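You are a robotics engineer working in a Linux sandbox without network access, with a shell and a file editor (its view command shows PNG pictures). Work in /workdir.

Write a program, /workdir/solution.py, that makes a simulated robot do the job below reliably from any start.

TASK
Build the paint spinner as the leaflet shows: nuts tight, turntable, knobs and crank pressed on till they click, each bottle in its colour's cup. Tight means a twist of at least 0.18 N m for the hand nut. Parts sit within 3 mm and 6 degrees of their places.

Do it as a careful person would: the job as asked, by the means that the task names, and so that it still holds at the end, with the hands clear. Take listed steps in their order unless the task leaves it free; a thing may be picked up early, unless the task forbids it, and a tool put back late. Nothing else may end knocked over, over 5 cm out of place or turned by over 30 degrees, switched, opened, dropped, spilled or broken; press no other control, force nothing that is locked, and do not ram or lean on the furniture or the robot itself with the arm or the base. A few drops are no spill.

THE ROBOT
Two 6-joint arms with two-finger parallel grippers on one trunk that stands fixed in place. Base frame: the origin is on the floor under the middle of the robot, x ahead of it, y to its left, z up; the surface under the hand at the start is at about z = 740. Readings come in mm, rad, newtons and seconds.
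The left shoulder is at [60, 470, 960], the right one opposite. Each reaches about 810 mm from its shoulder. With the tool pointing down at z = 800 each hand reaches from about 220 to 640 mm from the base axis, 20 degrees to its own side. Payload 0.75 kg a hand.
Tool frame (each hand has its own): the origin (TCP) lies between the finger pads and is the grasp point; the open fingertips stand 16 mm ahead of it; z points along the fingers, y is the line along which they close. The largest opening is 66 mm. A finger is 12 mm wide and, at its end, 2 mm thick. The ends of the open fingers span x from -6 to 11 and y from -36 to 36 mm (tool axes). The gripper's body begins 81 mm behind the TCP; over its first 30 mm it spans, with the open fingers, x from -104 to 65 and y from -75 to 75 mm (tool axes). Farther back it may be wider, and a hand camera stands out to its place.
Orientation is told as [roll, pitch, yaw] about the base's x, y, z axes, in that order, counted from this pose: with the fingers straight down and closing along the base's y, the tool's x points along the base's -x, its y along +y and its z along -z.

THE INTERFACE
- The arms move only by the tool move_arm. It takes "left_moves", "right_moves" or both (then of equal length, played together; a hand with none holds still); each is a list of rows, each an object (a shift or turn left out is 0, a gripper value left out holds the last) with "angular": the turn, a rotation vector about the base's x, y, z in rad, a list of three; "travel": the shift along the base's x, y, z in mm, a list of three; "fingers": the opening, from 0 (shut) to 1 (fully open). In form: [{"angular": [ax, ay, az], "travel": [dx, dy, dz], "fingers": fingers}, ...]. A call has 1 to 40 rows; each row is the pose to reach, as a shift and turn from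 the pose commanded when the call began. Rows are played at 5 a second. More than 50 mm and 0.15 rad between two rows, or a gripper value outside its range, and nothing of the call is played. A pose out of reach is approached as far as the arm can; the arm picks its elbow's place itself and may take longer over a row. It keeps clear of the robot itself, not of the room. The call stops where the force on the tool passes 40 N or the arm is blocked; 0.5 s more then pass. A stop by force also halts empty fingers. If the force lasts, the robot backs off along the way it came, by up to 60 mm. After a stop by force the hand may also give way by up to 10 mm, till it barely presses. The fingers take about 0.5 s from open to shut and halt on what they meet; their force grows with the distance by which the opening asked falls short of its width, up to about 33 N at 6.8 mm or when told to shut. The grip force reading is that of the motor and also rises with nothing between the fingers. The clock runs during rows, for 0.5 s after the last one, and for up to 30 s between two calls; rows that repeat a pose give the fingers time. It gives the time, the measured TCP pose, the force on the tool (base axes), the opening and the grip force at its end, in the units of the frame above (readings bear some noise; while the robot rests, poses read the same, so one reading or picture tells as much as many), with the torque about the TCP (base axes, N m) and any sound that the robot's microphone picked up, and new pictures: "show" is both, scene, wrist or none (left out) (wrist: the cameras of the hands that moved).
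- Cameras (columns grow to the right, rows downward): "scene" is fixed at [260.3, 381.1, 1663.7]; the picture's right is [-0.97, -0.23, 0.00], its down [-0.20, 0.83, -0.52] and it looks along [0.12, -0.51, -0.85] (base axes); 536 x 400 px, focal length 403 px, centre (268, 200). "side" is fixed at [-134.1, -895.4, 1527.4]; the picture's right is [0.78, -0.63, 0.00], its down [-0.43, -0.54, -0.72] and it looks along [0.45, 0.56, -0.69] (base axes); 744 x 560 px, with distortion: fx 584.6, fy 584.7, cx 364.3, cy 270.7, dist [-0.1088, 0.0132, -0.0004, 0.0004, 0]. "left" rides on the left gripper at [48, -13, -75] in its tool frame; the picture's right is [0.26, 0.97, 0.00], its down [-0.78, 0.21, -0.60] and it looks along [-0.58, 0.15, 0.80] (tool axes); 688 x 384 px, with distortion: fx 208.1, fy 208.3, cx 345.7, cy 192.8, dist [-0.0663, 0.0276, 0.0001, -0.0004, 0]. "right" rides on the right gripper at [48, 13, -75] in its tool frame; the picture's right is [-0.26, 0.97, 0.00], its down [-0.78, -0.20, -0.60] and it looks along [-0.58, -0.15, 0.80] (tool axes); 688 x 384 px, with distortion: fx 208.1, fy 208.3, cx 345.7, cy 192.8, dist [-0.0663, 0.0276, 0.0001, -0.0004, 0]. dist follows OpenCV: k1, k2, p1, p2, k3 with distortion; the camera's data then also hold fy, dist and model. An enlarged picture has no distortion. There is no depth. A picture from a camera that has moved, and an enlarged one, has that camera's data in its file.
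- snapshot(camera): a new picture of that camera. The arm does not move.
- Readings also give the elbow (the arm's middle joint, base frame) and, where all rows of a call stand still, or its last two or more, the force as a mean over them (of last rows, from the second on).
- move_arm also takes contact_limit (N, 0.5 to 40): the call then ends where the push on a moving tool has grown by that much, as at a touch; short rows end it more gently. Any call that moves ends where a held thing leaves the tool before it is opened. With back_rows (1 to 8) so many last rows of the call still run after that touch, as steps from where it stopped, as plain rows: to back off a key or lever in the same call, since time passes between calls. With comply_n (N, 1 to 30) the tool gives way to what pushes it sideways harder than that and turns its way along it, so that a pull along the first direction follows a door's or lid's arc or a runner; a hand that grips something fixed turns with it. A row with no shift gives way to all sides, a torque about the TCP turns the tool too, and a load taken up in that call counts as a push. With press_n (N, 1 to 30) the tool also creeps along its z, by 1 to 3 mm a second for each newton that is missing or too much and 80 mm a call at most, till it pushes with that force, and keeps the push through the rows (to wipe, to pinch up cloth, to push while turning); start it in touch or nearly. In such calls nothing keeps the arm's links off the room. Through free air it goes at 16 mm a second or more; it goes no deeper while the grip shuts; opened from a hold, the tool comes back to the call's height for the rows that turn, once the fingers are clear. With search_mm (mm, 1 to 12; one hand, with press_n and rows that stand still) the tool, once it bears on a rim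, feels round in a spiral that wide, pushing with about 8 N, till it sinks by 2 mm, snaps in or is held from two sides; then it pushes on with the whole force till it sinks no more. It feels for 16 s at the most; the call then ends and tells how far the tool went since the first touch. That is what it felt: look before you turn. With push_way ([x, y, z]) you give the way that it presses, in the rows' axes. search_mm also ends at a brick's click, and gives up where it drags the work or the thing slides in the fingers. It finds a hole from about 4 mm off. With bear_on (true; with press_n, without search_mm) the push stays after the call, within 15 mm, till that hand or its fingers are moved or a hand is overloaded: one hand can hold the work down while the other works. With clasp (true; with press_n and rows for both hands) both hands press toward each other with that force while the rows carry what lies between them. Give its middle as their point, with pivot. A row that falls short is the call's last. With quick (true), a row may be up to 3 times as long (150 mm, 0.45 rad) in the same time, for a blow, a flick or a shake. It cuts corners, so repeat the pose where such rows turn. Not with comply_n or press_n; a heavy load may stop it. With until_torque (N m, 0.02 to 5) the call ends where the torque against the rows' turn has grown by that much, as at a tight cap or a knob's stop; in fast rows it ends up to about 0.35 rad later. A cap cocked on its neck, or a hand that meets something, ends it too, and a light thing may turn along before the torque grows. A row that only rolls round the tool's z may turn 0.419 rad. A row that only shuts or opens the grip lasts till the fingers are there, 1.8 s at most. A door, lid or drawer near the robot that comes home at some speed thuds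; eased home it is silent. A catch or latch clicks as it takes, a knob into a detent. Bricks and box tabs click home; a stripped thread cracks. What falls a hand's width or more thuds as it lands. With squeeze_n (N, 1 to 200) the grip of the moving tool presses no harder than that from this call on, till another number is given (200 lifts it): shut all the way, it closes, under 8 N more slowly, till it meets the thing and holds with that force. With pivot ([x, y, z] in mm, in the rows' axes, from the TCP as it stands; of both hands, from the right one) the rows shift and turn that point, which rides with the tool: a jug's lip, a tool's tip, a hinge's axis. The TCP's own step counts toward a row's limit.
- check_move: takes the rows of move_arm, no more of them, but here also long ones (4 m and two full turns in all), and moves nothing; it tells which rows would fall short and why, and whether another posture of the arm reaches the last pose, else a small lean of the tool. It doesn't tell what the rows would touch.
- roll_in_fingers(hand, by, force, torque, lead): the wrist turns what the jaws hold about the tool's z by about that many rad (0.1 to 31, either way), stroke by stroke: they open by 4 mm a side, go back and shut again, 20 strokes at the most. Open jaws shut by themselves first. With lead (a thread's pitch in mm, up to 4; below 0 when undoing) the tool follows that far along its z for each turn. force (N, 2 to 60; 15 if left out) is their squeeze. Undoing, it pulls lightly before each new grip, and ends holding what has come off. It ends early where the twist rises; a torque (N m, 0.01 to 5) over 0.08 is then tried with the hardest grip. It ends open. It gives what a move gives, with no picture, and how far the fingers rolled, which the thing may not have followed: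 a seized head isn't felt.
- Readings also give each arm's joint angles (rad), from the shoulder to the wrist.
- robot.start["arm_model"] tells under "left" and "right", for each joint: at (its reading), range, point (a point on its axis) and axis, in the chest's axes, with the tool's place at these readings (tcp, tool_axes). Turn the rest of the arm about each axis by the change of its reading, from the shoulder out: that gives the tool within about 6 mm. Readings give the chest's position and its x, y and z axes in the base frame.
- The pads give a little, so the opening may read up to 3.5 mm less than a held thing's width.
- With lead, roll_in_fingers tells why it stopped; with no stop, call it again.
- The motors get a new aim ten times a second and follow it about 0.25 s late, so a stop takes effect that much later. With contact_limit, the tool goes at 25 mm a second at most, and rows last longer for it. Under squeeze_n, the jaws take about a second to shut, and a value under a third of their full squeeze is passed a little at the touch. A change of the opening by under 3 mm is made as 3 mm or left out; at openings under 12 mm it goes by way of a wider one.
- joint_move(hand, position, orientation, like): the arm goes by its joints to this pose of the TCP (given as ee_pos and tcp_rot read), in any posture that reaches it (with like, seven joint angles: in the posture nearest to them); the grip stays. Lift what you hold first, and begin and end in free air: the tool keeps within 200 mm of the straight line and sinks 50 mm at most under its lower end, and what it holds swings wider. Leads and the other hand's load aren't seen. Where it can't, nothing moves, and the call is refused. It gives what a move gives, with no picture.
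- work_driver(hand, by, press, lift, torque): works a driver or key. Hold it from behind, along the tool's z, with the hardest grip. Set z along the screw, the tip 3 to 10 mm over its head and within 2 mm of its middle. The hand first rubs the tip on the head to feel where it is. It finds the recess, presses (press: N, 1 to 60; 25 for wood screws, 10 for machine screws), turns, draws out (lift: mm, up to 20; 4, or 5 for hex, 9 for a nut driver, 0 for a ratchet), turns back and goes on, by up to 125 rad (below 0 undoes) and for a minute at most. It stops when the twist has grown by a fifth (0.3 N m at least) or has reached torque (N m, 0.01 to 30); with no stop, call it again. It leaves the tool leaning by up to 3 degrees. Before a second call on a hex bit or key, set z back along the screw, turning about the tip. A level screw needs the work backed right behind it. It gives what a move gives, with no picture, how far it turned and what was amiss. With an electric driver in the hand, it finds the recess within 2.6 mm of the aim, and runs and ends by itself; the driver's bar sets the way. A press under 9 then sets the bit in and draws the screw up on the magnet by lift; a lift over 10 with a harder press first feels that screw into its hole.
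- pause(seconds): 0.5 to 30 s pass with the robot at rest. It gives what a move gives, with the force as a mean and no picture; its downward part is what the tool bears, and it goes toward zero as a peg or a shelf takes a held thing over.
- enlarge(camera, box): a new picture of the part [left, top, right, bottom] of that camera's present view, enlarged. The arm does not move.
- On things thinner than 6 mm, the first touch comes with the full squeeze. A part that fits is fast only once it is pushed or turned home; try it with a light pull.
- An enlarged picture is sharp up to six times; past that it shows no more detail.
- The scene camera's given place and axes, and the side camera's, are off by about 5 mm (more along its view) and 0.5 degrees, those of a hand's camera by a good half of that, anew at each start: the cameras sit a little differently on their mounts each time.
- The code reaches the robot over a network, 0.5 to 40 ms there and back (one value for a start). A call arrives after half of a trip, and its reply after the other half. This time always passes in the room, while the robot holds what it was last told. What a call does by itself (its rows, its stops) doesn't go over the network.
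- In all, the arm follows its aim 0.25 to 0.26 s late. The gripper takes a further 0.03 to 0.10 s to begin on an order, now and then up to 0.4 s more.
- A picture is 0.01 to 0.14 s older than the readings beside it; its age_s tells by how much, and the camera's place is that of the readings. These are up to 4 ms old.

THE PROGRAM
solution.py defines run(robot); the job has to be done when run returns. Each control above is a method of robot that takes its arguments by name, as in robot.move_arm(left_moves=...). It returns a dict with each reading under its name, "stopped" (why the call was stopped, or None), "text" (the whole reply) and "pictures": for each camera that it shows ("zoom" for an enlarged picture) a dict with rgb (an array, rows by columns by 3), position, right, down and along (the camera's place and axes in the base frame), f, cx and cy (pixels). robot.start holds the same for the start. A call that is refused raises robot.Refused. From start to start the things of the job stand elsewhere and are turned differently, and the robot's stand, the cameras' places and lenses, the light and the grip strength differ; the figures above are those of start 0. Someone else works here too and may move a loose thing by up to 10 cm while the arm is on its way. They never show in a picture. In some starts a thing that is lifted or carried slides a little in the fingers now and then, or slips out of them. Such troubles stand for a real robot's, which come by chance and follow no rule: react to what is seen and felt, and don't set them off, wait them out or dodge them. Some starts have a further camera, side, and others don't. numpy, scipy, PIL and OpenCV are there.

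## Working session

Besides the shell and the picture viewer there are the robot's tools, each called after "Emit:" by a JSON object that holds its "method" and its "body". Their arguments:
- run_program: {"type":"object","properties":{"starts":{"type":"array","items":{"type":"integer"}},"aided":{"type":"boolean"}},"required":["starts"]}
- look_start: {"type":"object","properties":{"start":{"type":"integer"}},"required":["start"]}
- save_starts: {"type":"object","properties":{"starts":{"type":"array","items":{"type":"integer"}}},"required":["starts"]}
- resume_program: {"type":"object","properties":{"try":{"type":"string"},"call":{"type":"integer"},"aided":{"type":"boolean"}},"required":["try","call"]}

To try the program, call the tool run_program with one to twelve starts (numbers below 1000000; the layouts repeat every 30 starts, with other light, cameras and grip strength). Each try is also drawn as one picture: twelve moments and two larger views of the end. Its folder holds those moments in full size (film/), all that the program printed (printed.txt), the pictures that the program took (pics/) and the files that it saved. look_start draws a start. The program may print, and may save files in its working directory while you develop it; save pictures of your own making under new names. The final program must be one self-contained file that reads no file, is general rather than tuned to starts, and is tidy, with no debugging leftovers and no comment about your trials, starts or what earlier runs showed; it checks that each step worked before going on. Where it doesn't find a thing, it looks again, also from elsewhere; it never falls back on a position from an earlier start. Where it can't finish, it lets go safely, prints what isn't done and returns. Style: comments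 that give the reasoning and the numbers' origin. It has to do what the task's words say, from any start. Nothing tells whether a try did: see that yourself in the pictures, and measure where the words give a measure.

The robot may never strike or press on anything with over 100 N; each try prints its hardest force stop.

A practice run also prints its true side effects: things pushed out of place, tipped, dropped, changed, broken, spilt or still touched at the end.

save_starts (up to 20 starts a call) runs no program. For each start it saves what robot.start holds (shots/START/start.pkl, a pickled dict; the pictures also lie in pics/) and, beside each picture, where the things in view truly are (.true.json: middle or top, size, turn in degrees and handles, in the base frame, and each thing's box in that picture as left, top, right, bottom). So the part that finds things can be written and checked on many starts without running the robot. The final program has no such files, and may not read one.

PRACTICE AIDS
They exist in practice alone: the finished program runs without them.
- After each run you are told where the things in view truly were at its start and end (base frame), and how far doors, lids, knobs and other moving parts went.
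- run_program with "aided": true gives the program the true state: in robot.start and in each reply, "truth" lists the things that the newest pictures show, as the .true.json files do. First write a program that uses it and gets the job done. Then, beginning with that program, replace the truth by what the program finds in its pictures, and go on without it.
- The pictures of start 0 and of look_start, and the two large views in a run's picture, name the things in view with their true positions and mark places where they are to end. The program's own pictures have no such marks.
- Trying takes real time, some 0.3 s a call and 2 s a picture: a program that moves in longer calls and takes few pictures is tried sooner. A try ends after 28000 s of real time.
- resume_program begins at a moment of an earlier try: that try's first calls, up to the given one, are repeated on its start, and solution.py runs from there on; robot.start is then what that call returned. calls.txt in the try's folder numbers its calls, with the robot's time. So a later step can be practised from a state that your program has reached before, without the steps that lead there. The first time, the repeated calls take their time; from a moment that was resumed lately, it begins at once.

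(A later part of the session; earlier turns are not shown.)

```bash
cd /workdir && cat src/j_bench.py src/k_hands.py
```

```text
# ---------------------------------------------------------------------------------------------
# The work bench: what is known of it, looking, and moving the hands over it.
# ---------------------------------------------------------------------------------------------

GOOD_FIT = 0.5


class Bench:
    def __init__(self, robot):
        self.robot = robot
        self.arms = self.right, self.left = Arm(robot, "right"), Arm(robot, "left")
        self.base = self.heights = self.usable = None
        self.parts = []

    def survey_views(self, aside=0.0):
        """Pictures of the whole work area, from above the leaflet's top. The parts lie within
        530 mm of the base to either side; the wall at the table's end is some 300 mm farther."""
        views = []
        for arm in self.arms:
            self.park(*(other for other in self.arms if other is not arm))
            rows = [y for y in self.base.M[1, 3] + aside + np.arange(-420, 430, 120) if (y < 0) == (arm is self.right)]
            for k, y in enumerate(rows):
                for x in (290, 450, 610)[::(-1) ** k]:
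                    way = np.array([x, y, 0]) - SHOULDER[arm.side] * (1, 1, 0)
                    reach = np.linalg.norm(way)
                    M = pose(hand_axes(heading(way), np.interp(reach, (250, 450, 560, 720), (-0.05, 0.05, 0.25, 0.35))),
                             SHOULDER[arm.side] + way * min(560 / reach, 1) + (0, 0, 60))
                    arm.swing_to(arm.joints_for(M), WIDE_OPEN)
                    sight = arm.tool @ arm.mount[:, 3]
                    views.append(arm.look(sight[:3] + 370 * arm.tool[:3, :3] @ CLEAR_SIGHT, 340))
                    views[-1].note_wood()
        return views

    def survey(self):
        """Calibrates the arms, finds all parts and maps the table."""
        high_views, views = [], []
        self.base = Part("base", calibrate_arms(self.arms, high_views))
        for aside in (0, 60):
            views += self.survey_views(aside)
            chart = colour_chart(views, {SHAPES[kind].colour for kind in KIT} | {"wood", "mat"})
            self.parts = find_parts(views, chart, KIT, [self.base.points])
            if len(self.parts) == len(KIT):
                break
        self.heights = height_map(views + high_views, chart, self.things())
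        self.usable = footprint(np.concatenate([part.points for part in self.things()]))    # surely on the table
        for part in self.parts:
            if part.kind == "bridge":
                self.usable &= ~footprint(part.points)                                     # it hides its rails

    def things(self, *without):
        return [part for part in [self.base] + self.parts if part not in without]

    def room(self, *without):
        return Room(self.heights, self.things(*without, *(arm.load for arm in self.arms)))

    def in_front(self, part):
        """The shapes and poses of what may hide this part."""
        return [(other.shape, other.M) for other in self.things(part)
                if np.linalg.norm(other.middle - part.middle) < (other.shape.size + part.shape.size) / 2 + 90]

    def see(self, views, part, prior, loose=None, reach=0):
        """Fits a part to these views, from up to reach mm off, and keeps the fit if it is good.
        Where it is poor, the looser prior gets a try, and is believed if it fits clearly better."""
        shape, others, guess = part.shape, self.in_front(part), part.M
        if reach:
            pixels_a_mm = np.clip(40 / shape.size, 0.6, 1.5)
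            guess = slide_into_place(views[0].shrunk(int(round(views[0].scale(part.middle) / pixels_a_mm))), shape, guess, reach)[1]
        M = sharpen(views, shape, guess, prior, others)
        merit = merit_of(views, shape, M, others, 0.2)
        if merit < 0.8 and loose is not None:
            for start in (M, fit(views, shape, guess, loose, (40,) + COARSE, others)[0]):
                N = sharpen(views, shape, sharpen(views, shape, start, loose, others), loose, others)
                other = merit_of(views, shape, N, others, 0.2)
                if other > merit + 0.1:
                    merit, M = other - 0.08, N
        if merit > GOOD_FIT:
            part.put(M, part.carrier)
        return merit

    def moving_points(self, arm, opening=None):
        """Points on the hand and on what it holds, in the tool's frame."""
        points = hand_points(round(max(arm.width, opening or 0)))
        if arm.load is None:
            return points
        X = arm.load.shape.points
        return np.r_[points, with_margin(apply(arm.load.local, X[::len(X) // 600 + 1]), 2)]

    def travel(self, arm, goal, opening=None):
        """Takes the hand straight up, across and straight down to a pose, as low as there is room."""
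        room, points, start = self.room(), self.moving_points(arm, opening), arm.tool
        droop = min(4 + gap(start, goal)[0] / 20, 14)       # a long move keeps less well to its way
        routes = []
        for rise, pull in product((0, 12, 30, 55, 85, 120, 170, 230), (0, 0.25)):
            top = max(start[2, 3], goal[2, 3]) + rise
            ends = [raised(M, top - M[2, 3]) for M in (start, goal)]
            inner = [moved(M, np.r_[0, 0, 0, (SHOULDER[arm.side] - M[:3, 3]) * (pull, pull, 0)]) for M in ends]
            corners = [arm.joints_for(M) for M in ([ends[0], *inner, ends[1]] if pull else ends)]
            path = np.concatenate([np.linspace(a, b, int(abs(b - a).max() / 0.025) + 2) for a, b in zip(corners, corners[1:])])
            clear = room.clearance(np.array([raised(forward(arm.side, q), -droop) for q in path]), points).min()
            routes.append((min(clear, droop), ends, corners))
            if clear >= droop:
                break
        _, ends, corners = max(routes, key=lambda route: route[0])
        if ends[0][2, 3] > start[2, 3] + 1:
            arm.move(ends[0], 20)
        for q in corners[1:]:
            arm.swing_to(q, opening)
        if ends[1][2, 3] > goal[2, 3] + 1:
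            arm.move(goal, 20)

    def park(self, *arms):
        for arm in arms:
            M = forward(arm.side, PARKED[arm.side])
            if gap(arm.tool, M)[0] > 60:
                if self.heights is None:
                    arm.swing_to(PARKED[arm.side])
                else:
                    self.travel(arm, M)

    def use(self, arm):
        self.park(*(other for other in self.arms if other is not arm))
        return arm

    def nearer_arm(self, X):
        reach = [np.linalg.norm((X - SHOULDER[arm.side])[:2]) for arm in self.arms]
        return self.right if reach[0] < max(reach[1], 620) else self.left

    def look_from_above(self, arm, X, distance, yaws=(0, 0.6, -0.6, 1.2, -1.2), leans=(0.2, 0, 0.45, -0.2, 0.7)):
        """Takes the camera to the first of these viewpoints on X that the arm can reach."""
        room, bearing = self.room(), heading(X - SHOULDER[arm.side])
        poses = np.array([arm.viewpoint(X, distance + farther, hand_axes(bearing + yaw, lean))
                          for farther in (0, 50, 120) for yaw in yaws for lean in leans])
        good = within_range(arm.joints_for(poses)) & (room.clearance(raised(poses, -15), hand_points(WIDE_OPEN)) > 10)
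        self.travel(arm, poses[good.argmax() if good.any() else -1], None if arm.load else WIDE_OPEN)

    def inspect(self, part):
        """Measures a loose part from close by. Tells whether it is still there."""
        arm, shape = self.use(self.nearer_arm(part.middle)), part.shape
        self.look_from_above(arm, part.middle, 165 + shape.size / 3)
        view = arm.look(part.middle, 1.1 * shape.size + 45)
        merit = self.see([view], part, resting_belief(0.12), reach=15)
        if merit < 0.65:
            other, M = recognise(view, part.kind, part.middle, 20)
            if other > max(merit, GOOD_FIT):
                merit = other
                part.put(M, None)
        if merit < GOOD_FIT:
            return False
        # One picture tells a small part's tilt and height poorly, and most stand or lie level on the floor.
        axis, middle, others = part.M[:3, 2], part.middle, self.in_front(part)
        M = pose(swing(axis, unit(axis * (1, 1, 0)) if abs(axis[2]) < 0.5 else UPWARD) @ part.M[:3, :3])
        above = middle[2] + (apply(M, shape.points) - apply(M, shape.middle))[:, 2].min() - min(self.heights[cells(middle)], MAT)
        if above < 6:
            middle = view.at_height(view.project(middle), middle[2] - above)
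        M = sharpen([view], shape, shift(*(middle - apply(M, shape.middle))) @ M, resting_belief(0.004, 1.5), others)
        if merit_of([view], shape, M, others) > merit - (0.15 if gap(M, part.M)[1] < 0.12 else 0.04):
            part.put(M, None)
        return True

    def views_round(self, X):
        """Four pictures of the table to some 200 mm round a place."""
        arm, views = self.use(self.nearer_arm(X)), []
        for corner in SPINS[3::6]:
            self.look_from_above(arm, X + 70 * corner[:3, 0], 380)
            views.append(arm.look(X + 20 * corner[:3, 0], 420))
        return views

    def locate(self, part):
        """Finds a loose part: where it was last seen, else round that place, else anywhere."""
        X, colour = np.r_[part.middle[:2], CHART_HEIGHT], part.shape.colour
        alike_in_colour = [other.points for other in self.parts if other is not part and other.shape.colour == colour]
        cups = [apply(self.base.M, apply(shift(*place), SHAPES["knob"].points)) for place in CUPS.values()]
        for look in (None, lambda: self.views_round(X), self.survey_views, lambda: self.survey_views(60)):
            if look:
                views = look()
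                found = find_parts(views, colour_chart(views, {colour, "wood", "mat"}), [part.kind], alike_in_colour + cups)
                if not found:
                    continue
                part.put(found[0].M, None)
            if self.inspect(part):
                return
        raise Failure(f"the {part.kind} wasn't found")


# ---------------------------------------------------------------------------------------------
# Taking parts, setting them down and bringing them to their seats.
# ---------------------------------------------------------------------------------------------

def way_out(tool):
    """The direction in which the open fingers slide off a part: as near to upward as their pads allow."""
    return unit(UPWARD - tool[:3, 1] * tool[2, 1])


def offset(M, d):
    return shift(*d) @ M


OVER = {"bridge": 9.5, "guard": 18}     # these first pass loosely over the spindle, so much higher up
PLATE_RIM = box_points((-154, -84, 0), (154, 84, 1), 40)[::2]


class Builder(Bench):
    def __init__(self, robot):
        super().__init__(robot)
        self.fitted = {}

    def take(self, arm, part, hold):
        """Picks a part up and measures how it sits in the hand."""
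        grip, opening = GRIPS[part.kind], opening_for(part.kind)
        out = way_out(part.M @ hold)
        self.travel(self.use(arm), offset(part.M @ hold, 35 * out), opening)
        before = part.M
        view = arm.look(part.middle, 1.1 * part.shape.size + 35)
        prior = resting_belief(0.005, 1.5) if part.shape.size < 80 else resting_belief(0.03)
        if self.see([view], part, prior, resting_belief(0.05, 5), 14) < GOOD_FIT:
            raise Mishap("isn't where it was")
        if part.kind not in NOT_ROUND:              # a round part's turn about its axis doesn't matter
            hold = pose(rz(-heading((inv(before) @ part.M)[:3, 0]))) @ hold
        goal = part.M @ hold
        arm.approach(offset(goal, 22 * out), 10 * out, within=1.0, tries=2)
        arm.move(goal, 5, learn=False)
        if (arm.tool - goal)[:3, 3] @ out > 3.5:
            raise Mishap("blocked the fingers")
        arm.fingers(0, grip.squeeze)
        if abs(arm.width - grip.width + 1) > 3:
            arm.fingers(opening)
            raise Mishap("wasn't between the fingers")
        arm.load = part
        part.put(part.M, arm)
        arm.move(raised(arm.tool, 8), 4)
        arm.move(raised(arm.tool, 22), 10)
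        self.check_load(arm)

    def check_load(self, arm):
        """Measures how the load sits in the hand. Returns how far it has moved there."""
        part, tool, before = arm.load, arm.tool, arm.load.points
        view = arm.look(part.middle, 1.1 * part.shape.size + 20)
        pads = tool[:3, :3], apply(tool, (0, 0, 8)) - part.M[:3, 3]
        prior = belief(0.006 if part.shape.size < 45 else 0.03, (2.5, 1.5, 2), *pads)
        if self.see([view], part, prior, belief((0.1, 0.25, 0.1), (4, 1.5, 5), *pads)) < GOOD_FIT:
            raise Mishap("can't be seen in the hand")

    def let_go(self, arm, carrier):
        part, arm.load = arm.load, None
        part.put(part.M, carrier)
        arm.fingers(opening_for(part.kind))
        arm.move(offset(arm.tool, 25 * way_out(arm.tool)), 8)

    def sink(self, arm, goal, past=3.0):
        """Lowers the hand toward a pose in short stretches, which the soft joints turn into a push
        of 15 N at the most. Returns how far above the pose it is held up."""
        height = arm.tool[2, 3] - goal[2, 3]
        while True:
            before, aim = height, max(height - 7, -past)
            arm.move(raised(goal, aim), 3.5, learn=False)
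            height = arm.tool[2, 3] - goal[2, 3]
            if height < 1 - past or height > before - 1 or (arm.force[2] > 6 and height > aim + 2):
                return height

    def set_down(self, arm, stops):
        """Puts the load down in the handiest of these poses."""
        part, room = arm.load, self.room()
        tools = np.concatenate([alike(part.kind, M) for M in stops]) @ inv(part.local)
        cost = effort(arm, room, raised(tools, 2), opening_for(part.kind))
        if cost.min() == np.inf:
            cost = effort(arm, room, raised(tools, 8), opening_for(part.kind), 20)
        if cost.min() == np.inf:
            raise Mishap("has no place to be put down")
        self.travel(arm, raised(tools[cost.argmin()], 25))
        self.sink(arm, tools[cost.argmin()], 6 if part.kind != "dish" else 0)
        self.let_go(arm, None)

    def sight_pose(self, arm, goal, X):
        """The nearest pose to one above the goal from which the camera sees the place X, and a
        good part of the base, past the fingers and their load."""
        marks = np.r_[X + np.r_[14 * SPINS[::4, :3, 0], [(0, 0, -12)]], apply(self.base.M, PLATE_RIM)]
        offsets = [np.r_[far * rz(a)[:2, 0], up] for far in (0, 20, 35, 50, 70, 90, 115) for up in (0, 20, 45)
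                   for a in (np.radians(range(0, 360, 30)) if far else [0])]
        poses = np.array([offset(goal, d) for d in sorted(offsets, key=np.linalg.norm)])
        good = within_range(arm.joints_for(poses))
        good &= self.room().clearance(raised(poses, -4), self.moving_points(arm)) > 3
        fingers = finger_shape(arm.width)
        near = [(part.shape, part.M) for part in self.things(arm.load)
                if part.carrier is self.base and np.linalg.norm(part.middle - X) < 130]
        best = []
        for M in poses[good]:
            camera = M @ arm.mount
            eye, seen = camera[:3, 3], apply(inv(camera), marks)
            rays, far = unit(marks - eye), np.linalg.norm(marks - eye, axis=1)
            shown = (abs(seen[:, :2]) < seen[:, 2:] * (1.2, 0.75)).all(1)
            for shape, N in [(fingers, M), (arm.load.shape, M @ arm.load.local)] + near:
                shown &= shape.hit(apply(inv(N), eye), rays @ N[:3, :3]) > far - 22
            best.append((shown[:7].mean() + min(shown[7:].mean(), 0.25), M))
            if best[-1][0] >= 1.25:
                break
        return max(best, key=lambda b: b[0], default=(0, raised(goal, 45)))[1]

    def see_base(self, view):
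        """Measures the base anew, by its own edges and those of the large parts on it."""
        riders = [self.fitted[kind] for kind in ("bridge", "guard") if kind in self.fitted]
        whole = Group([(BASE, np.eye(4))] + [(part.shape, part.local) for part in riders])
        others = [(part.shape, part.M) for part in self.things(self.base, *riders) if part.carrier is not None]
        found = []
        for turn, place, rounds in ((0.03, 6, (6,)), (0.1, 15, COARSE), (0.2, 40, (60, 40) + COARSE)):
            prior = belief((0.005, 0.005, turn), (place, place, 2.5))
            M = sharpen([view], whole, fit([view], whole, self.base.M, prior, rounds, others)[0], prior, others)
            found.append((merit_of([view], whole, M, others, 0.15), M))
            if found[-1][0] > 0.7:
                break
        merit, M = max(found, key=lambda f: f[0])
        if merit < GOOD_FIT:
            raise Mishap("lost sight of the base")
        self.base.put(M, None)
        return merit

    def see_host(self, arm, host, X):
        """Measures the base and, most exactly near the place X, the part that takes the next one."""
        views = [arm.look(), arm.look(X, 70)]
        self.see_base(views[0])
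        if host is self.base:
            prior = belief((0.003, 0.003, 0.004), (1.2, 1.2, 0.8))
            host.put(fit(views, FITTINGS, host.M, prior, (4, 4, 3, 2), self.in_front(host))[0], None)
        else:
            self.see(views[1:], host, belief((0.004, 0.004, 0.1 if host.kind == "crank" else 0.004), (1, 1, 0.7)))
        return views

    def meshing(self, arm, step, seat):
        """The seat, turned by under half a tooth so that the teeth fall between those of its mate."""
        mate = self.fitted["crank gear" if step.kind == "double gear" else "double gear"]
        self.see([arm.look(mate.middle, 125)], mate, belief((0.004, 0.004, 0.1), (0.4, 0.4, 0.4)))
        turn_of = lambda M: heading((inv(self.base.M) @ M)[:3, 0])
        wanted = np.pi / 10 - 3 * (turn_of(mate.M) - np.pi)
        return seat @ pose(rz(wrap(wanted - turn_of(seat), 2 * np.pi / arm.load.shape.tooth_count)))

    def bring_over(self, arm, step):
        """Takes the load to just above where it enters, by sight. Returns the tool's pose at the seat."""
        part, host = arm.load, self.fitted[step.host]
        seats = lambda: seats_for(step, host.M, self.base.M)
        costs = seat_costs(arm, self.room(), step, seats(), inv(part.local)[None])[0]
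        if costs.min() == np.inf:
            costs = seat_costs(arm, self.room(), step._replace(spare=0), seats(), raised(inv(part.local), 4)[None])[0]
        if costs.min() == np.inf:
            raise Mishap("sits badly in the hand")
        seat = seats()[0][costs.argmin()]
        clear = step.entry + OVER.get(step.kind, 0) + 3 - (seat[2, 3] - apply(host.M, step.seat)[2])
        X = apply(host.M, step.seat) + (0, 0, step.entry)
        if step.kind in OVER:
            X = apply(self.base.M, (SPINDLE_X, PIN_Y, 60))
        self.travel(arm, self.sight_pose(arm, raised(seat @ inv(part.local), clear + 8), X))
        self.see_host(arm, host, X)
        self.check_load(arm)
        seat = seats()[0][costs.argmin()]
        if step.kind in ("double gear", "spindle"):
            seat = self.meshing(arm, step, seat)
        self.travel(arm, raised(seat @ inv(part.local), clear + 12))
        self.check_load(arm)
        arm.approach(raised(seat @ inv(part.local), clear), 10 * UPWARD)
        return seat @ inv(part.local)
```

```bash
cd /workdir && cat src/l_job.py exp/dbg.py exp/e7.py build.sh res.sh
```

```text
# ---------------------------------------------------------------------------------------------
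# The job.
# ---------------------------------------------------------------------------------------------

CLICKS = ("turntable", "knob", "crank", "grip")
NUT_RUN, NUT_PITCH = 7.0, 1.0       # a nut drops on to its thread so far above its seat
TIGHT = 0.33                        # N m: the 0.18 asked for, and what the joints' friction may take


def longest_run(good):
    """The start and the length of the longest stretch of true values round a ring."""
    edges = np.flatnonzero(np.diff(np.r_[0, good, good, 0]))
    return max(zip(edges[::2], edges[1::2] - edges[::2]), key=lambda run: run[1], default=(0, 0))


class Job(Builder):
    def work_in(self, arm, step, goal):
        """Lowers the load on to its seat, freeing it where it catches. Returns the height left."""
        kind = step.kind
        left = lambda: arm.tool[2, 3] - goal[2, 3]
        home = {"nut": NUT_RUN + 2, "bridge": -9}.get(kind, 5 if kind in CLICKS else 2.5)
        turns = list(np.radians((12, -12, 6, -6, 18)))
        self.sink(arm, goal)
        note("sunk", left(), (arm.tool - goal)[:2, 3])
        for attempt in range(5):
            if left() < home or (kind == "bridge" and attempt and left() < 1.8):
                break
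            if left() > step.entry - 2.5:
                arm.feel_round(3 if kind != "guard" else 5)
                goal = offset(goal, (arm.tool - goal)[:3, 3] * (1, 1, 0))
                note("searched", left())
            elif kind in ("double gear", "spindle"):
                turned = goal @ arm.load.local @ pose(rz(turns[attempt])) @ inv(arm.load.local)
                arm.move(raised(arm.tool, 5), 4, learn=False)
                arm.move(raised(turned, left()), 8, learn=False)
                self.sink(arm, turned)
                note("turned", left())
            else:
                arm.bear(4)
                arm.wiggle(0.7 * attempt, 3 + attempt / 2, 0.2 * (kind == "bridge"))
                note("wiggled", left(), arm.force)
                self.sink(arm, goal)
                note("sunk", left())
        return left()

    def insert(self, arm, step):
        part = arm.load
        goal = self.bring_over(arm, step)
        note("over", (arm.tool - goal)[:3, 3], np.degrees(difference(arm.tool, goal)[:3]))
        if step.kind == "dish":
            note("sunk", self.sink(arm, goal, 0.5))
            self.check_load(arm)
        else:
            height = self.work_in(arm, step, goal)
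            if height > {"nut": NUT_RUN + 3}.get(step.kind, 6 if step.kind in CLICKS else 3):
                raise Mishap("won't go down")
        if step.kind in CLICKS:
            for force in (12, 17, 22, 26, 29, 31, 32):
                arm.push(force)
                note("pressed", force, (arm.tool - goal)[:3, 3], arm.force)
            arm.bear(4)
        self.let_go(arm, self.base)
        seat = apply(self.fitted[step.host].M, step.seat) + (0, 0, NUT_RUN * (step.kind == "nut"))
        part.put(pose(swing(part.M[:3, 2], UPWARD) @ part.M[:3, :3], seat), self.base)
        view = arm.look(part.middle, 1.1 * part.shape.size + 25)
        merit = self.see([view], part, belief((0.01, 0.01, 0.1), (1, 1, 1)), belief(0.1, (3, 3, 6)))
        note("seen on seat", merit, part.M[:3, 3] - seat, np.degrees(tilt_of(part.M)))

    def stroke_for(self, nut, seat):
        """The arm, the hold and the range of turns about the post that give the longest stroke."""
        G, own = holds("nut")
        G, room, options = raised(G, 1.5) @ shift(x=1), self.room(nut), []
        turns = np.array([pose(rz(a)) for a in np.radians(range(0, 360, 5))])
        for arm in self.arms:
            poses = (seat @ turns)[None] @ G[:, None]
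            good = (effort(arm, room, poses, opening_for("nut"), 40) < 2.5) & (arm.joints_for(poses.reshape(-1, 4, 4))[:, 4] > 0.4).reshape(len(G), -1)
            for hold, cost, (first, count) in zip(G, own, map(longest_run, good)):
                middle, half = np.radians(5 * (first + (count - 1) / 2)), min(np.radians(5 * (count - 1) / 2), 2.3)
                options.append((half / (1 + cost), arm, hold, middle + half, middle - half))
        best = max(options, key=lambda option: option[0])
        if best[3] - best[4] < 0.4:
            raise Failure("no hand can turn the nut")
        return best[1:]

    def tighten(self, nut, step):
        seat = lambda: self.base.M @ shift(*step.seat)
        arm, hold, start, end = self.stroke_for(nut, seat())
        note("strokes", arm.side, np.degrees(tilt_of(hold @ pose(DOWN))), start, end)
        opening, turned, snug = opening_for("nut"), 0.0, False
        tool = lambda a: raised(seat(), max(NUT_RUN - turned * NUT_PITCH / 2 / np.pi, 0)) @ pose(rz(a)) @ hold
        arc = lambda a, b, step: [arm.joints_for(tool(c)) for c in np.linspace(a, b, int(abs(b - a) / step) + 2)[1:]]
        angle = lambda: start - (start + 0.5 - heading((inv(seat()) @ arm.tool @ inv(hold))[:3, 0])) % (2 * np.pi) + 0.5
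        self.travel(self.use(arm), raised(tool(start), 30), opening)
        self.see_host(arm, self.base, nut.middle)
        self.see([arm.look(nut.middle, 55)], nut, belief((0.004, 0.004, 0.3), (2, 2, 0.5)))
        step = step._replace(seat=(*nut.local[:2, 3], step.seat[2]))
        arm.approach(raised(tool(start), 18), 10 * UPWARD, within=1.0, tries=2)
        arm.move(tool(start), 5)
        while turned < 2 * np.pi * (NUT_RUN + 6) / NUT_PITCH:
            arm.fingers(0, 33 if snug else 8)
            if snug:
                free = arm.follow(arc(start, max(end, start - 1.5), 0.02), learn=False, until_torque=0.2)
            else:
                free = arm.follow(arc(start, end, 0.13), learn=False, until_torque=0.12)
            turned += start - angle()
            note("stroke", turned, free, arm.twist, arm.width, (arm.tool - tool(angle()))[:3, 3])
            if snug and not free:
                for _ in range(12):
                    arm.send([arm.command + arm.lead_for(twist=min(arm.twist - TIGHT - 0.04, 0))] * 3)
                    note("twist", arm.twist, angle())
                    if arm.twist > TIGHT:
                        arm.fingers(opening)
                        arm.move(raised(arm.tool, 30), 8)
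                        nut.put(seat(), self.base)
                        self.see_base(arm.look())
                        return
            snug = not free
            arm.fingers(opening)
            self.see_base(arm.look())
            arm.follow(arc(angle(), start, 0.13) + [arm.joints_for(tool(start))] * 2)
        arm.move(raised(arm.tool, 30), 8)
        raise Failure("the nut doesn't get tight")

    def fetch(self, step, part, avoid):
        """Gets a part into a hand in a hold that suits its seat, by way of stops if need be."""
        for _ in range(4):
            self.locate(part)
            room = self.room(part)
            seats = seats_for(step, self.fitted[step.host].M, self.base.M)
            askew = part.shape.size < 45 and 0.1 < tilt_of(part.M) < 1.45
            move = plan(self.arms, part, room, self.usable,
                        lambda arm, G: seat_costs(arm, room, step, seats, G).min(1), avoid, askew)
            note("plan", step.kind, move.cost, move.arm.side, np.degrees(tilt_of(part.M)), np.degrees(tilt_of(move.hold @ pose(DOWN))),
                 move.hold[:3, 3], move.stop if move.stop is None else move.stop[:3, 3])
            avoid.append(part.M @ move.hold)
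            self.take(move.arm, part, move.hold)
            avoid.pop()
            if move.stop is None:
                return
            self.set_down(move.arm, [move.stop])
        raise Mishap("was put down again and again")

    def recover(self, part, regrip):
        """Gets the hands clear after a mishap. A part that is still held stays so, unless regrip."""
        for arm in self.arms:
            if arm.load and ("left the tool" in arm.reply["text"] or arm.width < GRIPS[part.kind].width - 3):
                arm.load = None
                part.put(raised(part.M, MAT - part.M[2, 3]), None)
            if arm.tool[2, 3] < PLATE + 130:
                arm.move(offset(arm.tool, (15 if arm.load else 35) * way_out(arm.tool)), 8)
            if arm.load:
                try:
                    self.check_load(arm)
                except Mishap:
                    regrip = True
                if regrip:
                    self.set_down(arm, stops_for(part, part.M, self.room(), self.usable))

    def carry_out(self, step):
        seat = apply(self.fitted[step.host].M, step.seat)
        part = min((part for part in self.parts if part.kind == step.kind and part.carrier is None),
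                   key=lambda part: np.linalg.norm(part.middle - seat))
        avoid = []
        for attempt in range(6):
            try:
                if part.carrier is None:
                    self.fetch(step, part, avoid)
                self.insert(part.carrier, step)
                self.fitted[step.kind] = part
                break
            except Mishap as mishap:
                note("mishap", mishap)
                self.recover(part, attempt % 2)
        else:
            raise Failure(f"the {step.kind} couldn't be fitted")
        if step.kind == "nut":
            self.tighten(part, step)


import pickle,os,time,traceback
np.set_printoptions(precision=2,suppress=True,linewidth=220)
LOG=open('log.txt','w');ST={'n':0,'t':0,'k':0}
def _f(a): return '%.2f'%a if isinstance(a,(float,np.floating)) else str(a)
def note(*a): LOG.write('# %d %.0fs '%(ST['n'],ST['t'])+' '.join(map(_f,a))+'\n');LOG.flush()
class Rec:
    def __init__(s,r): s.r=r;s.start=r.start;s.Refused=r.Refused;s.log=[];s.job=None
    def __getattr__(s,n):
        def f(**k):
            ST['n']+=1
            o=getattr(s.r,n)(**k);ST['t']=o.get('t',ST['t'])
            if n!='enlarge':
                h=k.get('hand') or ('left' if 'left_moves' in k else 'right');a=[x for x in s.job.arms if x.side==h][0]
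                R=Rotation.from_euler("xyz",o[h+"_tcp_rot"]).as_matrix()@DOWN;M=forward(h,inverse(h,pose(R,o[h+'_ee_pos']))+a.offset)
                rows=k.get(h+'_moves',[]);opt={x:y for x,y in k.items() if not x.endswith('_moves') and x!='push_way'}
                known=('stop','t:','left_','right_','chest','left joints','right joints')
                extra=' | '.join(l for l in o['text'].split('\n') if l.strip() and not l.startswith(known))
                fr=__import__('sys')._getframe(1);st=[]
                while fr and len(st)<6: st.append(fr.f_code.co_name);fr=fr.f_back
                st=[x for x in st if x not in('send','follow','move','run','carry_out','w')]
                LOG.write('%d %.0fs %s %s r%d %s p%s F%s M%s w%.1f g%.0f %s %s %s\n'%(ST['n'],ST['t'],h[0],'<'.join(st[:2]),len(rows),rows and np.round(rows[-1]['travel'],1),np.round(M[:3,3],1),np.round(o.get(h+'_mean force',o[h+'_force'])),np.array(o[h+'_moment']),o[h+'_grip_width'],o[h+'_finger_force'],opt or '',(o['stopped'] or '')[:110],extra[:420]));LOG.flush()
            s.log.append((n,k,{a:b for a,b in o.items() if a not in('pictures','truth')}));return o
        return f
def overlay(v,items,name,others=()):
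    im=(np.clip(v.rgb*v.arm.balance,0,1)**0.8*255).astype(np.uint8)
    for sh,M in items:
        E=Edges(v,sh,M,others,spacing=7)
        for u,o in zip(E.uv,E.outline): cv2.circle(im,tuple(np.round(u*16).astype(int)),14,(0,255,0) if o else (0,255,255),-1,cv2.LINE_AA,4)
    ST['k']+=1;cv2.imwrite('o%04d_%03d_%s.jpg'%(ST['n'],ST['k'],name.replace(' ','_')),im[:,:,::-1])
_see=Bench.see
def w(self,views,part,prior,loose=None,reach=0):
    M0=part.M;m=_see(self,views,part,prior,loose,reach);d=difference(part.M,M0)
    note('see',part.kind,__import__('sys')._getframe(1).f_code.co_name,m,'d',np.degrees(d[:3]),d[3:],'at',part.M[:3,3],'tilt',np.degrees(tilt_of(part.M)))
    overlay(views[0],[(part.shape,part.M)],part.kind,self.in_front(part));return m
Bench.see=w
_sb=Builder.see_base
def w(self,view):
    M0=self.base.M
    try: m=_sb(self,view)
    finally: overlay(view,[(BASE,self.base.M)],'base',self.in_front(self.base))
    d=difference(self.base.M,M0);note('see base',__import__('sys')._getframe(1).f_code.co_name,m,'d',np.degrees(d[:3]),d[3:]);return m
Builder.see_base=w
_sh=Builder.see_host
def w(self,arm,host,X):
    views=_sh(self,arm,host,X)
    if host is self.base: overlay(views[1],[(FITTINGS,self.base.M)],'pin',self.in_front(self.base))
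    return views
Builder.see_host=w
ARMK=('offset','squeeze','command','told_mount','mount','mount_doubt','balance','woods','lens','q','width')
def checkpoint(job,name):
    th=job.things();car=lambda p:None if p.carrier is None else p.carrier.side if isinstance(p.carrier,Arm) else th.index(p.carrier)
    rest={k:v for k,v in vars(job).items() if k not in('robot','arms','right','left','base','parts','fitted')}
    d=dict(n=ST['n'],arms=[{k:getattr(a,k) for k in ARMK} for a in job.arms],parts=[(p.kind,p.local,car(p)) for p in th],fitted={k:th.index(p) for k,p in job.fitted.items()},rest=rest)
    import gzip;pickle.dump(d,gzip.open('ck_%s.pkl'%name,'wb',1));note('CHECKPOINT',name)
def drive(robot,job,first=0,last=99):
    for k,step in list(enumerate(STEPS))[first:last]:
        checkpoint(job,str(k))
        try: job.carry_out(step)
        except Exception as e:
            note(traceback.format_exc());print(step.kind,repr(e)[:150])
            if any(a.load for a in job.arms) or k<6: break
    else: job.park(*job.arms)
    pickle.dump(robot.log,open('log.pkl','wb'))
def resume(robot,run,k,last=99):
    robot=Rec(robot);robot.job=job=Job.__new__(Job);restore(job,f'/workdir/runs/{run}/ck_{k}.pkl',robot);drive(robot,job,k,last)
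def restore(job,fn,robot):
    import gzip;d=pickle.load(gzip.open(fn,'rb'));job.robot=robot;job.arms=[]
    for side,e in zip(('right','left'),d['arms']):
        a=Arm.__new__(Arm);vars(a).update(e);a.robot,a.side,a.load,a.reply=robot,side,None,{'text':''};job.arms.append(a)
    job.right,job.left=job.arms;th=[Part(k,M) for k,M,_ in d['parts']]
    for p,(_,_,c) in zip(th,d['parts']):
        if isinstance(c,str): p.carrier=getattr(job,c);p.carrier.load=p
        elif c is not None: p.carrier=th[c]
    job.base,job.parts=th[0],th[1:];job.fitted={k:th[i] for k,i in d['fitted'].items()};vars(job).update(d['rest']);ST['n']=d['n']
def run(robot):
    robot=Rec(robot);robot.job=job=Job(robot)
    job.survey();job.fitted['base']=job.base
    for p in job.parts: note('found',p.kind,p.middle,np.degrees(tilt_of(p.M)))
    print('parts',len(job.parts),'t',ST['t'])
    drive(robot,job)
#!/bin/bash
# usage: build.sh [experiment files...]
cd /workdir; cat $(cat src/ORDER) "$@" > solution.py; python3 -m py_compile solution.py && python3 lint.py && wc -l solution.py
#!/bin/bash
# res.sh run checkpoint [last]: builds a solution that resumes there, prints the call number
cd /workdir; echo "def run(robot): resume(robot,'$1',$2,${3:-99})" > exp/r.py; ./build.sh exp/dbg.py exp/r.py; grep "CHECKPOINT $2$" runs/$1/log.txt
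```

```bash
cd /workdir && ls runs/014_start24 | head -30; ls runs/014_start24 | wc -l; cat exp/sm.py; sed -n 1,125p runs/014_start24/log.txt | cut -c1-260
```

```text
calls.txt
ck_10.pkl
ck_11.pkl
ck_12.pkl
ck_13.pkl
ck_14.pkl
ck_15.pkl
ck_16.pkl
ck_6.pkl
ck_7.pkl
ck_8.pkl
ck_9.pkl
film.png
log.pkl
log.txt
o0322_001_nut.jpg
o0325_002_nut.jpg
o0332_003_nut.jpg
o0337_004_base.jpg
o0337_005_pin.jpg
o0338_006_nut.jpg
o0341_007_nut.jpg
o0347_008_nut.jpg
o0351_009_base.jpg
o0351_010_pin.jpg
o0352_011_nut.jpg
o0361_012_base.jpg
o0366_013_base.jpg
o0371_014_base.jpg
o0376_015_base.jpg
155
import sys,re,glob
# sm.py run [from_checkpoint]: one line per step
for d in sorted(glob.glob('/workdir/runs/'+sys.argv[1]+'*')):
    print('==',d.split('/')[-1]);line='';on=len(sys.argv)<3
    for l in open(d+'/log.txt'):
        if not l.startswith('# '):
            m=re.search(r'(heard|sound|click|thud|crack)[^|]*',l)
            if m and on: line+=' <%s %s>'%(l.split()[0],m.group(0)[:40].strip())
            if 'passed its limit' in l and on: line+=' <%s FORCESTOP>'%l.split()[0]
            continue
        n,t,r=l[2:].strip().split(' ',2);r=re.sub(r'\s+',' ',r).replace('[ ','[').replace(' ]',']');r=re.sub(r'(\.\d)\d',r'\1',r) if not r.startswith(('see','plan')) else r
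        if r.startswith('CHECKPOINT'):
            if line: print(line)
            on=on or r.split()[1]==sys.argv[2];line='%s@%s %s:'%(r.split()[1],n,t) if on else '';continue
        if not on or r.startswith(('found','base ')): continue
        if r.startswith('see '):
            m=float(re.search(r' (\d\.\d\d) d',r).group(1))
            if m<0.6: line+=' {%s %s}'%(n,r.split(' d [')[0][4:])
            continue
        if r.startswith('plan'): r=re.sub(r'\[[^\]]*\]','',r,count=1)
        line+=' | '+r[:150]
    print(line)
# 318 0s CHECKPOINT 6
319 457s r travel<look_from_above r3 [-1.9 -1.1 40.3] p[ 531.8 -314.9  853.4] F[ 1. -0. -2.] M[ 0.03 -0.13  0.02] w55.1 g0   
320 464s r swing_to<travel r35 [-168.3  286.9  -18. ] p[367.3 -30.1 854.1] F[ 0. -1.  0.] M[-0.1   0.02  0.01] w66.0 g0   
321 465s r travel<look_from_above r1 [ -1.4  -2.1 -16.5] p[366.7 -30.1 842.5] F[ 0. -0.  2.] M[-0.07  0.08 -0.03] w66.0 g0   
# 322 465s see nut inspect 0.88 d [ 3.13 -0.79  1.18] [ 1.03  1.29 -7.98] at [349.52 -28.56 735.15] tilt 4.71
# 322 465s plan nut 0.09 right 0.02 0.00 [ 0.98  0.22 20.5 ] None
323 468s r swing_to<travel r8 [-14.5   2.5  20.1] p[349.5 -31.3 838.8] F[ 3.  3. -2.] M[ 0.05  0.03 -0.01] w37.0 g0   
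324 468s r travel<take r2 [ -0.9  -3.9 -63.5] p[350.2 -31.5 799.5] F[0. 1. 2.] M[-0.08  0.09  0.  ] w37.0 g0   
# 325 468s see nut take 0.92 d [-0.01  0.01  0.06] [-0.39  0.23 -0.89] at [348.85 -31.19 742.83] tilt 0.03
326 469s r approach<take r1 [ 0.3  5.8 -0.4] p[349.6 -30.  794.3] F[-3. -5.  2.] M[-0.04 -0.01  0.  ] w37.0 g0   
327 471s r approach<take r5 [ -2.   -4.8 -12.7] p[349.  -31.1 784.7] F[ 0. -0.  1.] M[-0.09  0.06 -0.01] w37.0 g0   
328 473s r take<fetch r7 [  0.7   0.8 -21.2] p[350.7 -30.3 763.2] F[0. 0. 1.] M[-0.01 -0.03  0.04] w37.0 g0   
329 474s r fingers<take r1 [0. 0. 0.] p[350.7 -30.3 763.2] F[-0. -1.  1.] M[ 0.03 -0.01  0.  ] w25.0 g23 {'squeeze_n': 25}  
330 475s r take<fetch r5 [ 3.2  4.8 28.3] p[349.9 -31.6 768. ] F[ 3.  4. -3.] M[ 0.13 -0.03  0.04] w25.0 g23   
331 476s r take<fetch r3 [ 1.5  1.9 25. ] p[349.9 -30.9 790.5] F[-0. -0. -2.] M[ 0.08 -0.07 -0.01] w25.0 g23   
# 332 476s see nut check_load 0.76 d [0.02 0.06 3.69] [ 0.16  0.03 -0.82] at [348.49 -32.04 769.33] tilt 0.26
333 479s r travel<bring_over r6 [ -2.6  -6.1 117.2] p[349.2 -30.5 907.8] F[ 2.  2. -2.] M[-0.04  0.01 -0.01] w25.0 g23   
334 482s r swing_to<travel r10 [ 203.5 -148.   -19.6] p[ 554.2 -175.   908.8] F[-7. -6. -2.] M[ 0.08 -0.09 -0.01] w25.0 g23   
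335 483s r travel<bring_over r3 [ -0.3  -1.1 -59.1] p[ 554.5 -177.4  855.3] F[1. 0. 1.] M[-0.04  0.09  0.02] w25.0 g23   
# 337 483s see base see_host 0.92 d [-0.1  -0.22  0.05] [-0.57 -0.88 -0.73]
# 338 483s see nut check_load 0.79 d [-0.    0.04 -3.76] [-0.41 -0.12  0.39] at [ 552.83 -179.05  833.69] tilt 0.21
339 485s r swing_to<travel r5 [-19.2   3.6  21.5] p[ 534. -177.  851.] F[ 8.  5. -1.] M[-0.04  0.1  -0.03] w25.0 g22   
340 485s r travel<bring_over r1 [ -2.1  -3.3 -41.8] p[ 533.7 -176.8  834.9] F[1. 0. 1.] M[-0.06  0.07 -0.01] w25.0 g22   
# 341 485s see nut check_load 0.82 d [0.23 0.31 0.12] [-0.03  0.05 -0.05] at [ 531.83 -178.28  813.88] tilt 0.34
342 487s r approach<bring_over r5 [ -0.9   0.6 -11.3] p[ 533.  -177.7  821.7] F[1. 1. 1.] M[-0.04  0.11  0.01] w25.0 g23   
# 342 487s over [-0.46 -0.11 16.07] [-0.08  0.25 -0.17]
343 489s r sink<work_in r5 [ 0.4  0.4 -7. ] p[ 533.6 -177.3  816.2] F[-0. -0.  2.] M[-0.04  0.12 -0.02] w25.0 g22   
344 490s r sink<work_in r5 [ 0.1 -0.1 -5.4] p[ 533.3 -177.5  813.4] F[-2. -2.  8.] M[-0.05  0.27 -0.03] w25.0 g23   
# 344 490s sunk 7.78 [-0.11  0.11]
345 491s r fingers<let_go r1 [0. 0. 0.] p[ 533.4 -178.   809.8] F[-1. -1.  3.] M[-0.02  0.11  0.  ] w37.0 g0   
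346 493s r let_go<insert r6 [ 5.3  3.2 52.4] p[ 533.9 -178.   834. ] F[ 0.  0. -2.] M[ 0.   -0.06  0.04] w37.0 g0   
# 347 493s see nut insert 0.83 d [ 0.   -0.06  0.16] [-0.27  0.09  1.09] at [ 531.53 -179.06  792.84] tilt 0.06
# 347 493s seen on seat 0.83 [-0.27  0.09  1.09] 0.06
# 347 493s strokes right 0.00 10.72 6.12
348 494s r travel<tighten r1 [-0.3 -0.3  7.3] p[ 533.7 -178.2  840.5] F[ 0.  0. -3.] M[ 0.04 -0.11  0.03] w37.0 g0   
349 498s r swing_to<travel r21 [-3.6 -4.7 -4. ] p[ 530.6 -179.8  842.7] F[ 4.  2. -1.] M[-0.08  0.06  0.01] w37.0 g0   
# 351 498s see base see_host 0.91 d [-0.28  0.12  0.25] [1.81 1.72 1.29]
# 352 498s see nut tighten 0.88 d [ 0.   -0.   -0.35] [ 1.76 -0.86 -0.09] at [ 533.75 -178.6   792.94] tilt 0.21
353 500s r approach<tighten r1 [  2.4   2.9 -19.9] p[ 536.1 -177.4  843.8] F[-6. -4. -0.] M[ 0.03 -0.02  0.01] w37.0 g0   
354 501s r approach<tighten r6 [ -6.4  -3.7 -18.5] p[ 531.4 -179.9  828.6] F[1. 0. 2.] M[-0.06  0.11 -0.03] w37.0 g0   
355 502s r approach<tighten r1 [ 7.7  4.8 37.8] p[ 533.9 -178.3  838.1] F[-0. -0. -1.] M[ 0.05 -0.05 -0.02] w37.0 g0   
356 503s r approach<tighten r5 [ -5.7  -3.5 -35.6] p[ 533.8 -178.9  830.8] F[1. 0. 1.] M[-0.05  0.11  0.  ] w37.0 g0   
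357 505s r tighten<drive r6 [  0.1   0.5 -19.3] p[ 534.1 -177.6  811.8] F[0. 0. 1.] M[-0.07  0.06 -0.03] w37.0 g0   
358 507s r fingers<tighten r1 [0. 0. 0.] p[ 534.3 -178.6  810.4] F[-1. -1.  2.] M[ 0.   -0.06  0.04] w25.4 g9 {'squeeze_n': 8}  
359 516s r tighten<drive r36 [ 2.9 -0.7  4.4] p[ 532.9 -177.8  809.1] F[-2.  2.  7.] M[-0.1   0.14  0.03] w25.4 g9 {'until_torque': 0.12}  
# 359 516s stroke 4.59 True 0.03 25.40 [-0.88  0.71 -1.67]
360 516s r fingers<tighten r1 [0. 0. 0.] p[ 533.3 -178.3  806.7] F[2. 2. 2.] M[-0.03  0.13  0.01] w37.4 g0   
# 361 516s see base tighten 0.72 d [ 0.03  0.01 -0.2 ] [-0.21  0.71  0.13]
362 525s r tighten<drive r38 [ 4.8  3.  21.6] p[ 535.9 -178.6  813.5] F[ 1.  1. -2.] M[ 0.03 -0.05  0.01] w37.4 g0   
363 526s r fingers<tighten r1 [0. 0. 0.] p[ 535.8 -179.1  813.7] F[ 2.  1. -1.] M[-0.09  0.07 -0.02] w24.8 g8   
364 537s r tighten<drive r36 [ -8.8  -2.6 -29.6] p[ 532.  -177.2  803.3] F[ 4.  4. -0.] M[0.   0.08 0.  ] w24.8 g8 {'until_torque': 0.12}  
# 364 537s stroke 9.19 True 0.00 24.80 [-2.01  0.65 -6.86]
365 538s r fingers<tighten r1 [0. 0. 0.] p[ 531.5 -177.4  803.4] F[ 1.  1. -0.] M[ 0.04 -0.12  0.04] w36.7 g0   
# 366 538s see base tighten 0.71 d [ 0.02 -0.06 -0.  ] [0.1  0.07 0.01]
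367 546s r tighten<drive r38 [ 3.4 -0.4  3.4] p[ 535.2 -179.9  806.9] F[-1. -1.  1.] M[ 0.1  -0.07 -0.04] w36.7 g0   
368 547s r fingers<tighten r1 [0. 0. 0.] p[ 534.9 -178.9  805.7] F[-1. -0.  0.] M[ 0.07 -0.08 -0.01] w25.0 g8   
369 558s r tighten<drive r36 [-1.1  4.8 22.1] p[ 530.3 -175.7  806.1] F[11.  7. -2.] M[0.05 0.06 0.02] w25.0 g8 {'until_torque': 0.12}  
# 369 558s stroke 13.78 True 0.02 25.00 [-3.78  2.09 -3.46]
370 558s r fingers<tighten r1 [0. 0. 0.] p[ 529.6 -176.1  807.5] F[ 5.  3. -2.] M[ 0.03 -0.14  0.03] w37.0 g0   
# 371 558s see base tighten 0.71 d [ 0.06 -0.01  0.39] [-1.31 -0.16 -0.35]
372 567s r tighten<drive r38 [ 0.6 -1.7  3. ] p[ 530.3 -177.7  812.4] F[ 5.  3. -1.] M[-0.06  0.08 -0.01] w37.0 g0   
373 568s r fingers<tighten r1 [0. 0. 0.] p[ 530.2 -177.9  812.5] F[ 2.  2. -1.] M[ 0.09 -0.15  0.01] w25.4 g9   
374 576s r tighten<drive r37 [ -5.8  -4.2 -29.9] p[ 530.1 -178.   803.6] F[ 5.  4. -0.] M[0.01 0.12 0.  ] w24.8 g7 {'until_torque': 0.12}  
# 374 576s stroke 18.38 True 0.00 24.80 [-1.75 -0.04 -5.03]
375 577s r fingers<tighten r1 [0. 0. 0.] p[ 529.6 -179.4  803.3] F[ 1.  1. -0.] M[ 0.06 -0.13 -0.02] w36.9 g0   
# 376 577s see base tighten 0.73 d [-0.07  0.1   0.04] [0.09 0.05 0.43]
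377 585s r tighten<drive r38 [2.4 1.5 3.5] p[ 530.3 -178.5  806.4] F[-0.  0.  1.] M[-0.06  0.04  0.  ] w36.9 g0   
378 587s r fingers<tighten r1 [0. 0. 0.] p[ 530.7 -178.2  806.4] F[-2. -1.  0.] M[ 0.09 -0.15  0.  ] w25.2 g8   
379 600s r tighten<drive r36 [ 5.2  3.4 22.9] p[ 530.3 -177.8  805.6] F[ 0.  1. -3.] M[ 0.08 -0.08  0.04] w25.1 g8 {'until_torque': 0.12}  
# 379 600s stroke 22.97 True 0.04 25.10 [-1.56  0.01 -2.47]
380 601s r fingers<tighten r1 [0. 0. 0.] p[ 530.3 -177.8  805.6] F[ 1.  1. -3.] M[ 0.04 -0.05  0.01] w37.1 g0   
# 381 601s see base tighten 0.70 d [ 0.05 -0.09 -0.01] [-0.05  0.13 -0.2 ]
382 610s r tighten<drive r39 [-0.2  1.7  1.2] p[ 532.8 -176.4  812. ] F[ 5.  3. -1.] M[-0.08  0.07 -0.01] w37.1 g0   
383 611s r fingers<tighten r1 [0. 0. 0.] p[ 531.6 -178.4  810.5] F[ 2.  1. -1.] M[-0.04  0.13  0.02] w25.4 g8   
384 621s r tighten<drive r37 [ -1.6  -3.7 -22.4] p[ 531.2 -178.4  806.7] F[-9. -5.  4.] M[-0.03  0.11  0.04] w24.8 g7 {'until_torque': 0.12}  
# 384 621s stroke 27.56 True 0.04 24.80 [-0.61 -0.71 -0.6 ]
385 622s r fingers<tighten r1 [0. 0. 0.] p[ 532.8 -178.   807. ] F[-4. -3.  2.] M[-0.05  0.08  0.  ] w36.9 g0   
# 386 622s see base tighten 0.72 d [-0.04  0.04 -0.1 ] [0.49 0.01 0.14]
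387 630s r tighten<drive r38 [-1.5 -1.5 -2. ] p[ 531.8 -179.8  805.4] F[-6. -3.  1.] M[ 0.06 -0.07 -0.01] w36.9 g0   
388 632s r fingers<tighten r1 [0. 0. 0.] p[ 531.9 -178.2  805.3] F[-2. -1.  1.] M[-0.13  0.15  0.03] w25.2 g7   
389 640s r tighten<drive r37 [ 6.   3.8 24.8] p[ 531.  -177.9  808.7] F[-5. -3. -2.] M[ 0.   -0.1   0.07] w24.8 g6 {'until_torque': 0.12}  
# 389 640s stroke 32.15 True 0.07 24.80 [-1.55 -0.15  2.07]
390 640s r fingers<tighten r1 [0. 0. 0.] p[ 532.7 -178.   809. ] F[-0.  0. -1.] M[-0.07  0.07  0.  ] w36.9 g0   
# 391 640s see base tighten 0.71 d [ 0.02  0.02 -0.01] [-0.27  0.04 -0.29]
392 649s r tighten<drive r39 [ -4.7   0.9 -23.1] p[ 534.  -174.9  805.6] F[1. 1. 1.] M[-0.06  0.08 -0.01] w36.9 g0   
393 651s r fingers<tighten r1 [0. 0. 0.] p[ 534.8 -178.9  805.4] F[-1. -2.  1.] M[-0.1   0.12  0.01] w24.5 g9   
394 659s r tighten<drive r37 [ 1.8  0.1 21. ] p[ 529.8 -173.4  805.7] F[ 7.  5. -8.] M[0.02 0.1  0.04] w24.3 g8 {'until_torque': 0.12}  
# 394 659s stroke 36.73 True 0.04 24.30 [-2.56  4.24 -0.01]
395 660s r fingers<tighten r1 [0. 0. 0.] p[ 530.  -175.9  805.9] F[ 3.  2. -3.] M[ 0.05 -0.05  0.01] w37.3 g0   
# 396 660s see base tighten 0.69 d [ 0.   -0.04  0.33] [-0.75  0.01  0.23]
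397 669s r tighten<drive r38 [-0.1 -2.4 -0. ] p[ 531.3 -178.8  807.4] F[ 3.  3. -2.] M[-0.07  0.04 -0.02] w37.3 g0   
398 670s r fingers<tighten r1 [0. 0. 0.] p[ 531.  -178.5  807.8] F[ 4.  3. -1.] M[-0.14  0.1  -0.03] w25.0 g8   
399 676s r tighten<drive r36 [ -3.6   2.  -19.6] p[ 528.4 -181.2  807.3] F[-2. -0.  6.] M[ 0.13 -0.09 -0.12] w24.0 g10 {'until_torque': 0.12} stopped in row 16 (right hand): the torque grew by the amount asked; the commanded pose is now the measured on 
# 399 676s stroke 38.71 False -0.12 24.00 [-2.4  -3.64  1.71]
400 676s r fingers<tighten r1 [0. 0. 0.] p[ 528.4 -181.2  807.4] F[-0. -0.  2.] M[-0.01  0.    0.01] w37.1 g0   
# 401 676s see base tighten 0.91 d [ 0.02 -0.13 -0.72] [-0.07 -0.22 -0.34]
402 681s r tighten<drive r18 [8.9 5.9 5.2] p[ 538.3 -174.3  819.1] F[-3. -2.  1.] M[ 0.03  0.01 -0.02] w37.1 g0   
403 682s r fingers<tighten r1 [0. 0. 0.] p[ 538.3 -174.3  819.1] F[-3. -2.  0.] M[0.   0.03 0.01] w0.0 g25 {'squeeze_n': 33}  
404 690s r tighten<drive r40 [-5.3 -1.   5.2] p[ 534.1 -177.1  817.3] F[3. 2. 1.] M[-0.06  0.04  0.01] w0.0 g25 {'until_torque': 0.2}  
405 698s r tighten<drive r36 [0. 0. 0.] p[ 534.3 -177.6  817.4] F[ 1. -1.  3.] M[-0.05 -0.01  0.01] w0.0 g26 {'until_torque': 0.2}  
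# 405 698s stroke 40.20 True 0.01 0.00 [ 2.03  0.45 12.25]
406 699s r fingers<tighten r1 [0. 0. 0.] p[ 534.5 -177.5  817.6] F[2. 1. 1.] M[-0.03  0.01 -0.01] w37.0 g0   
# 407 699s see base tighten 0.97 d [0.04 0.36 0.19] [ 0.57 -0.18  0.25]
408 702s r tighten<drive r15 [ -1.5  -2.5 -18.6] p[ 532.8 -179.1  806. ] F[-1. -1.  1.] M[ 0.    0.11 -0.07] w37.0 g0   
409 704s r fingers<tighten r1 [0. 0. 0.] p[ 531.7 -177.6  804.6] F[-0.  0.  0.] M[-0.09  0.1   0.01] w25.4 g8 {'squeeze_n': 8}  
410 719s r tighten<drive r37 [ 3.3  0.9 18. ] p[ 526.2 -162.5  805.5] F[ 1.  2. -1.] M[0.02 0.01 0.04] w7.2 g2 {'until_torque': 0.12} stopped in row 37 (right hand): the held thing left the tool; the commanded pose is now the measured one 
# 410 719s Traceback (most recent call last):
  File "solution.py", line 2112, in drive
    try: job.carry_out(step)
         ~~~~~~~~~~~~~^^^^^^
  File "solution.py", line 2052, in carry_out
    self.tighten(part, step)
    ~~~~~~~~~~~~^^^^^^^^^^^^
  File "solution.py", line 1979, in tighten
    free = arm.follow(arc(start, end, 0.13), learn=False, until_torque=0.12)
  File "solution.py", line 583, in follow
    done = self.send(commands, opening, **options)
  File "solution.py", line 568, in send
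    raise Mishap(self.reply["stopped"])
<run_path>.Mishap: stopped in row 37 (right hand): the held thing left the tool; the commanded pose is now the measured one

# 410 719s CHECKPOINT 7
411 720s r travel<look_from_above r3 [ 6.4  4.1 68.6] p[ 529.2 -159.7  853.7] F[-1.  0. -2.] M[ 0.06 -0.05  0.05] w0.0 g0   
412 725s r swing_to<travel r23 [-200.6 -440.2  -33.4] p[ 337.2 -600.   847.9] F[ 3. -2. -2.] M[ 0.05  0.12 -0.02] w66.0 g0   
# 413 725s see nut inspect 0.96 d [ 0.18 -4.83 -1.01] [-1.69 -0.74  1.58] at [ 345.8  -588.72  747.62] tilt 0.31
```

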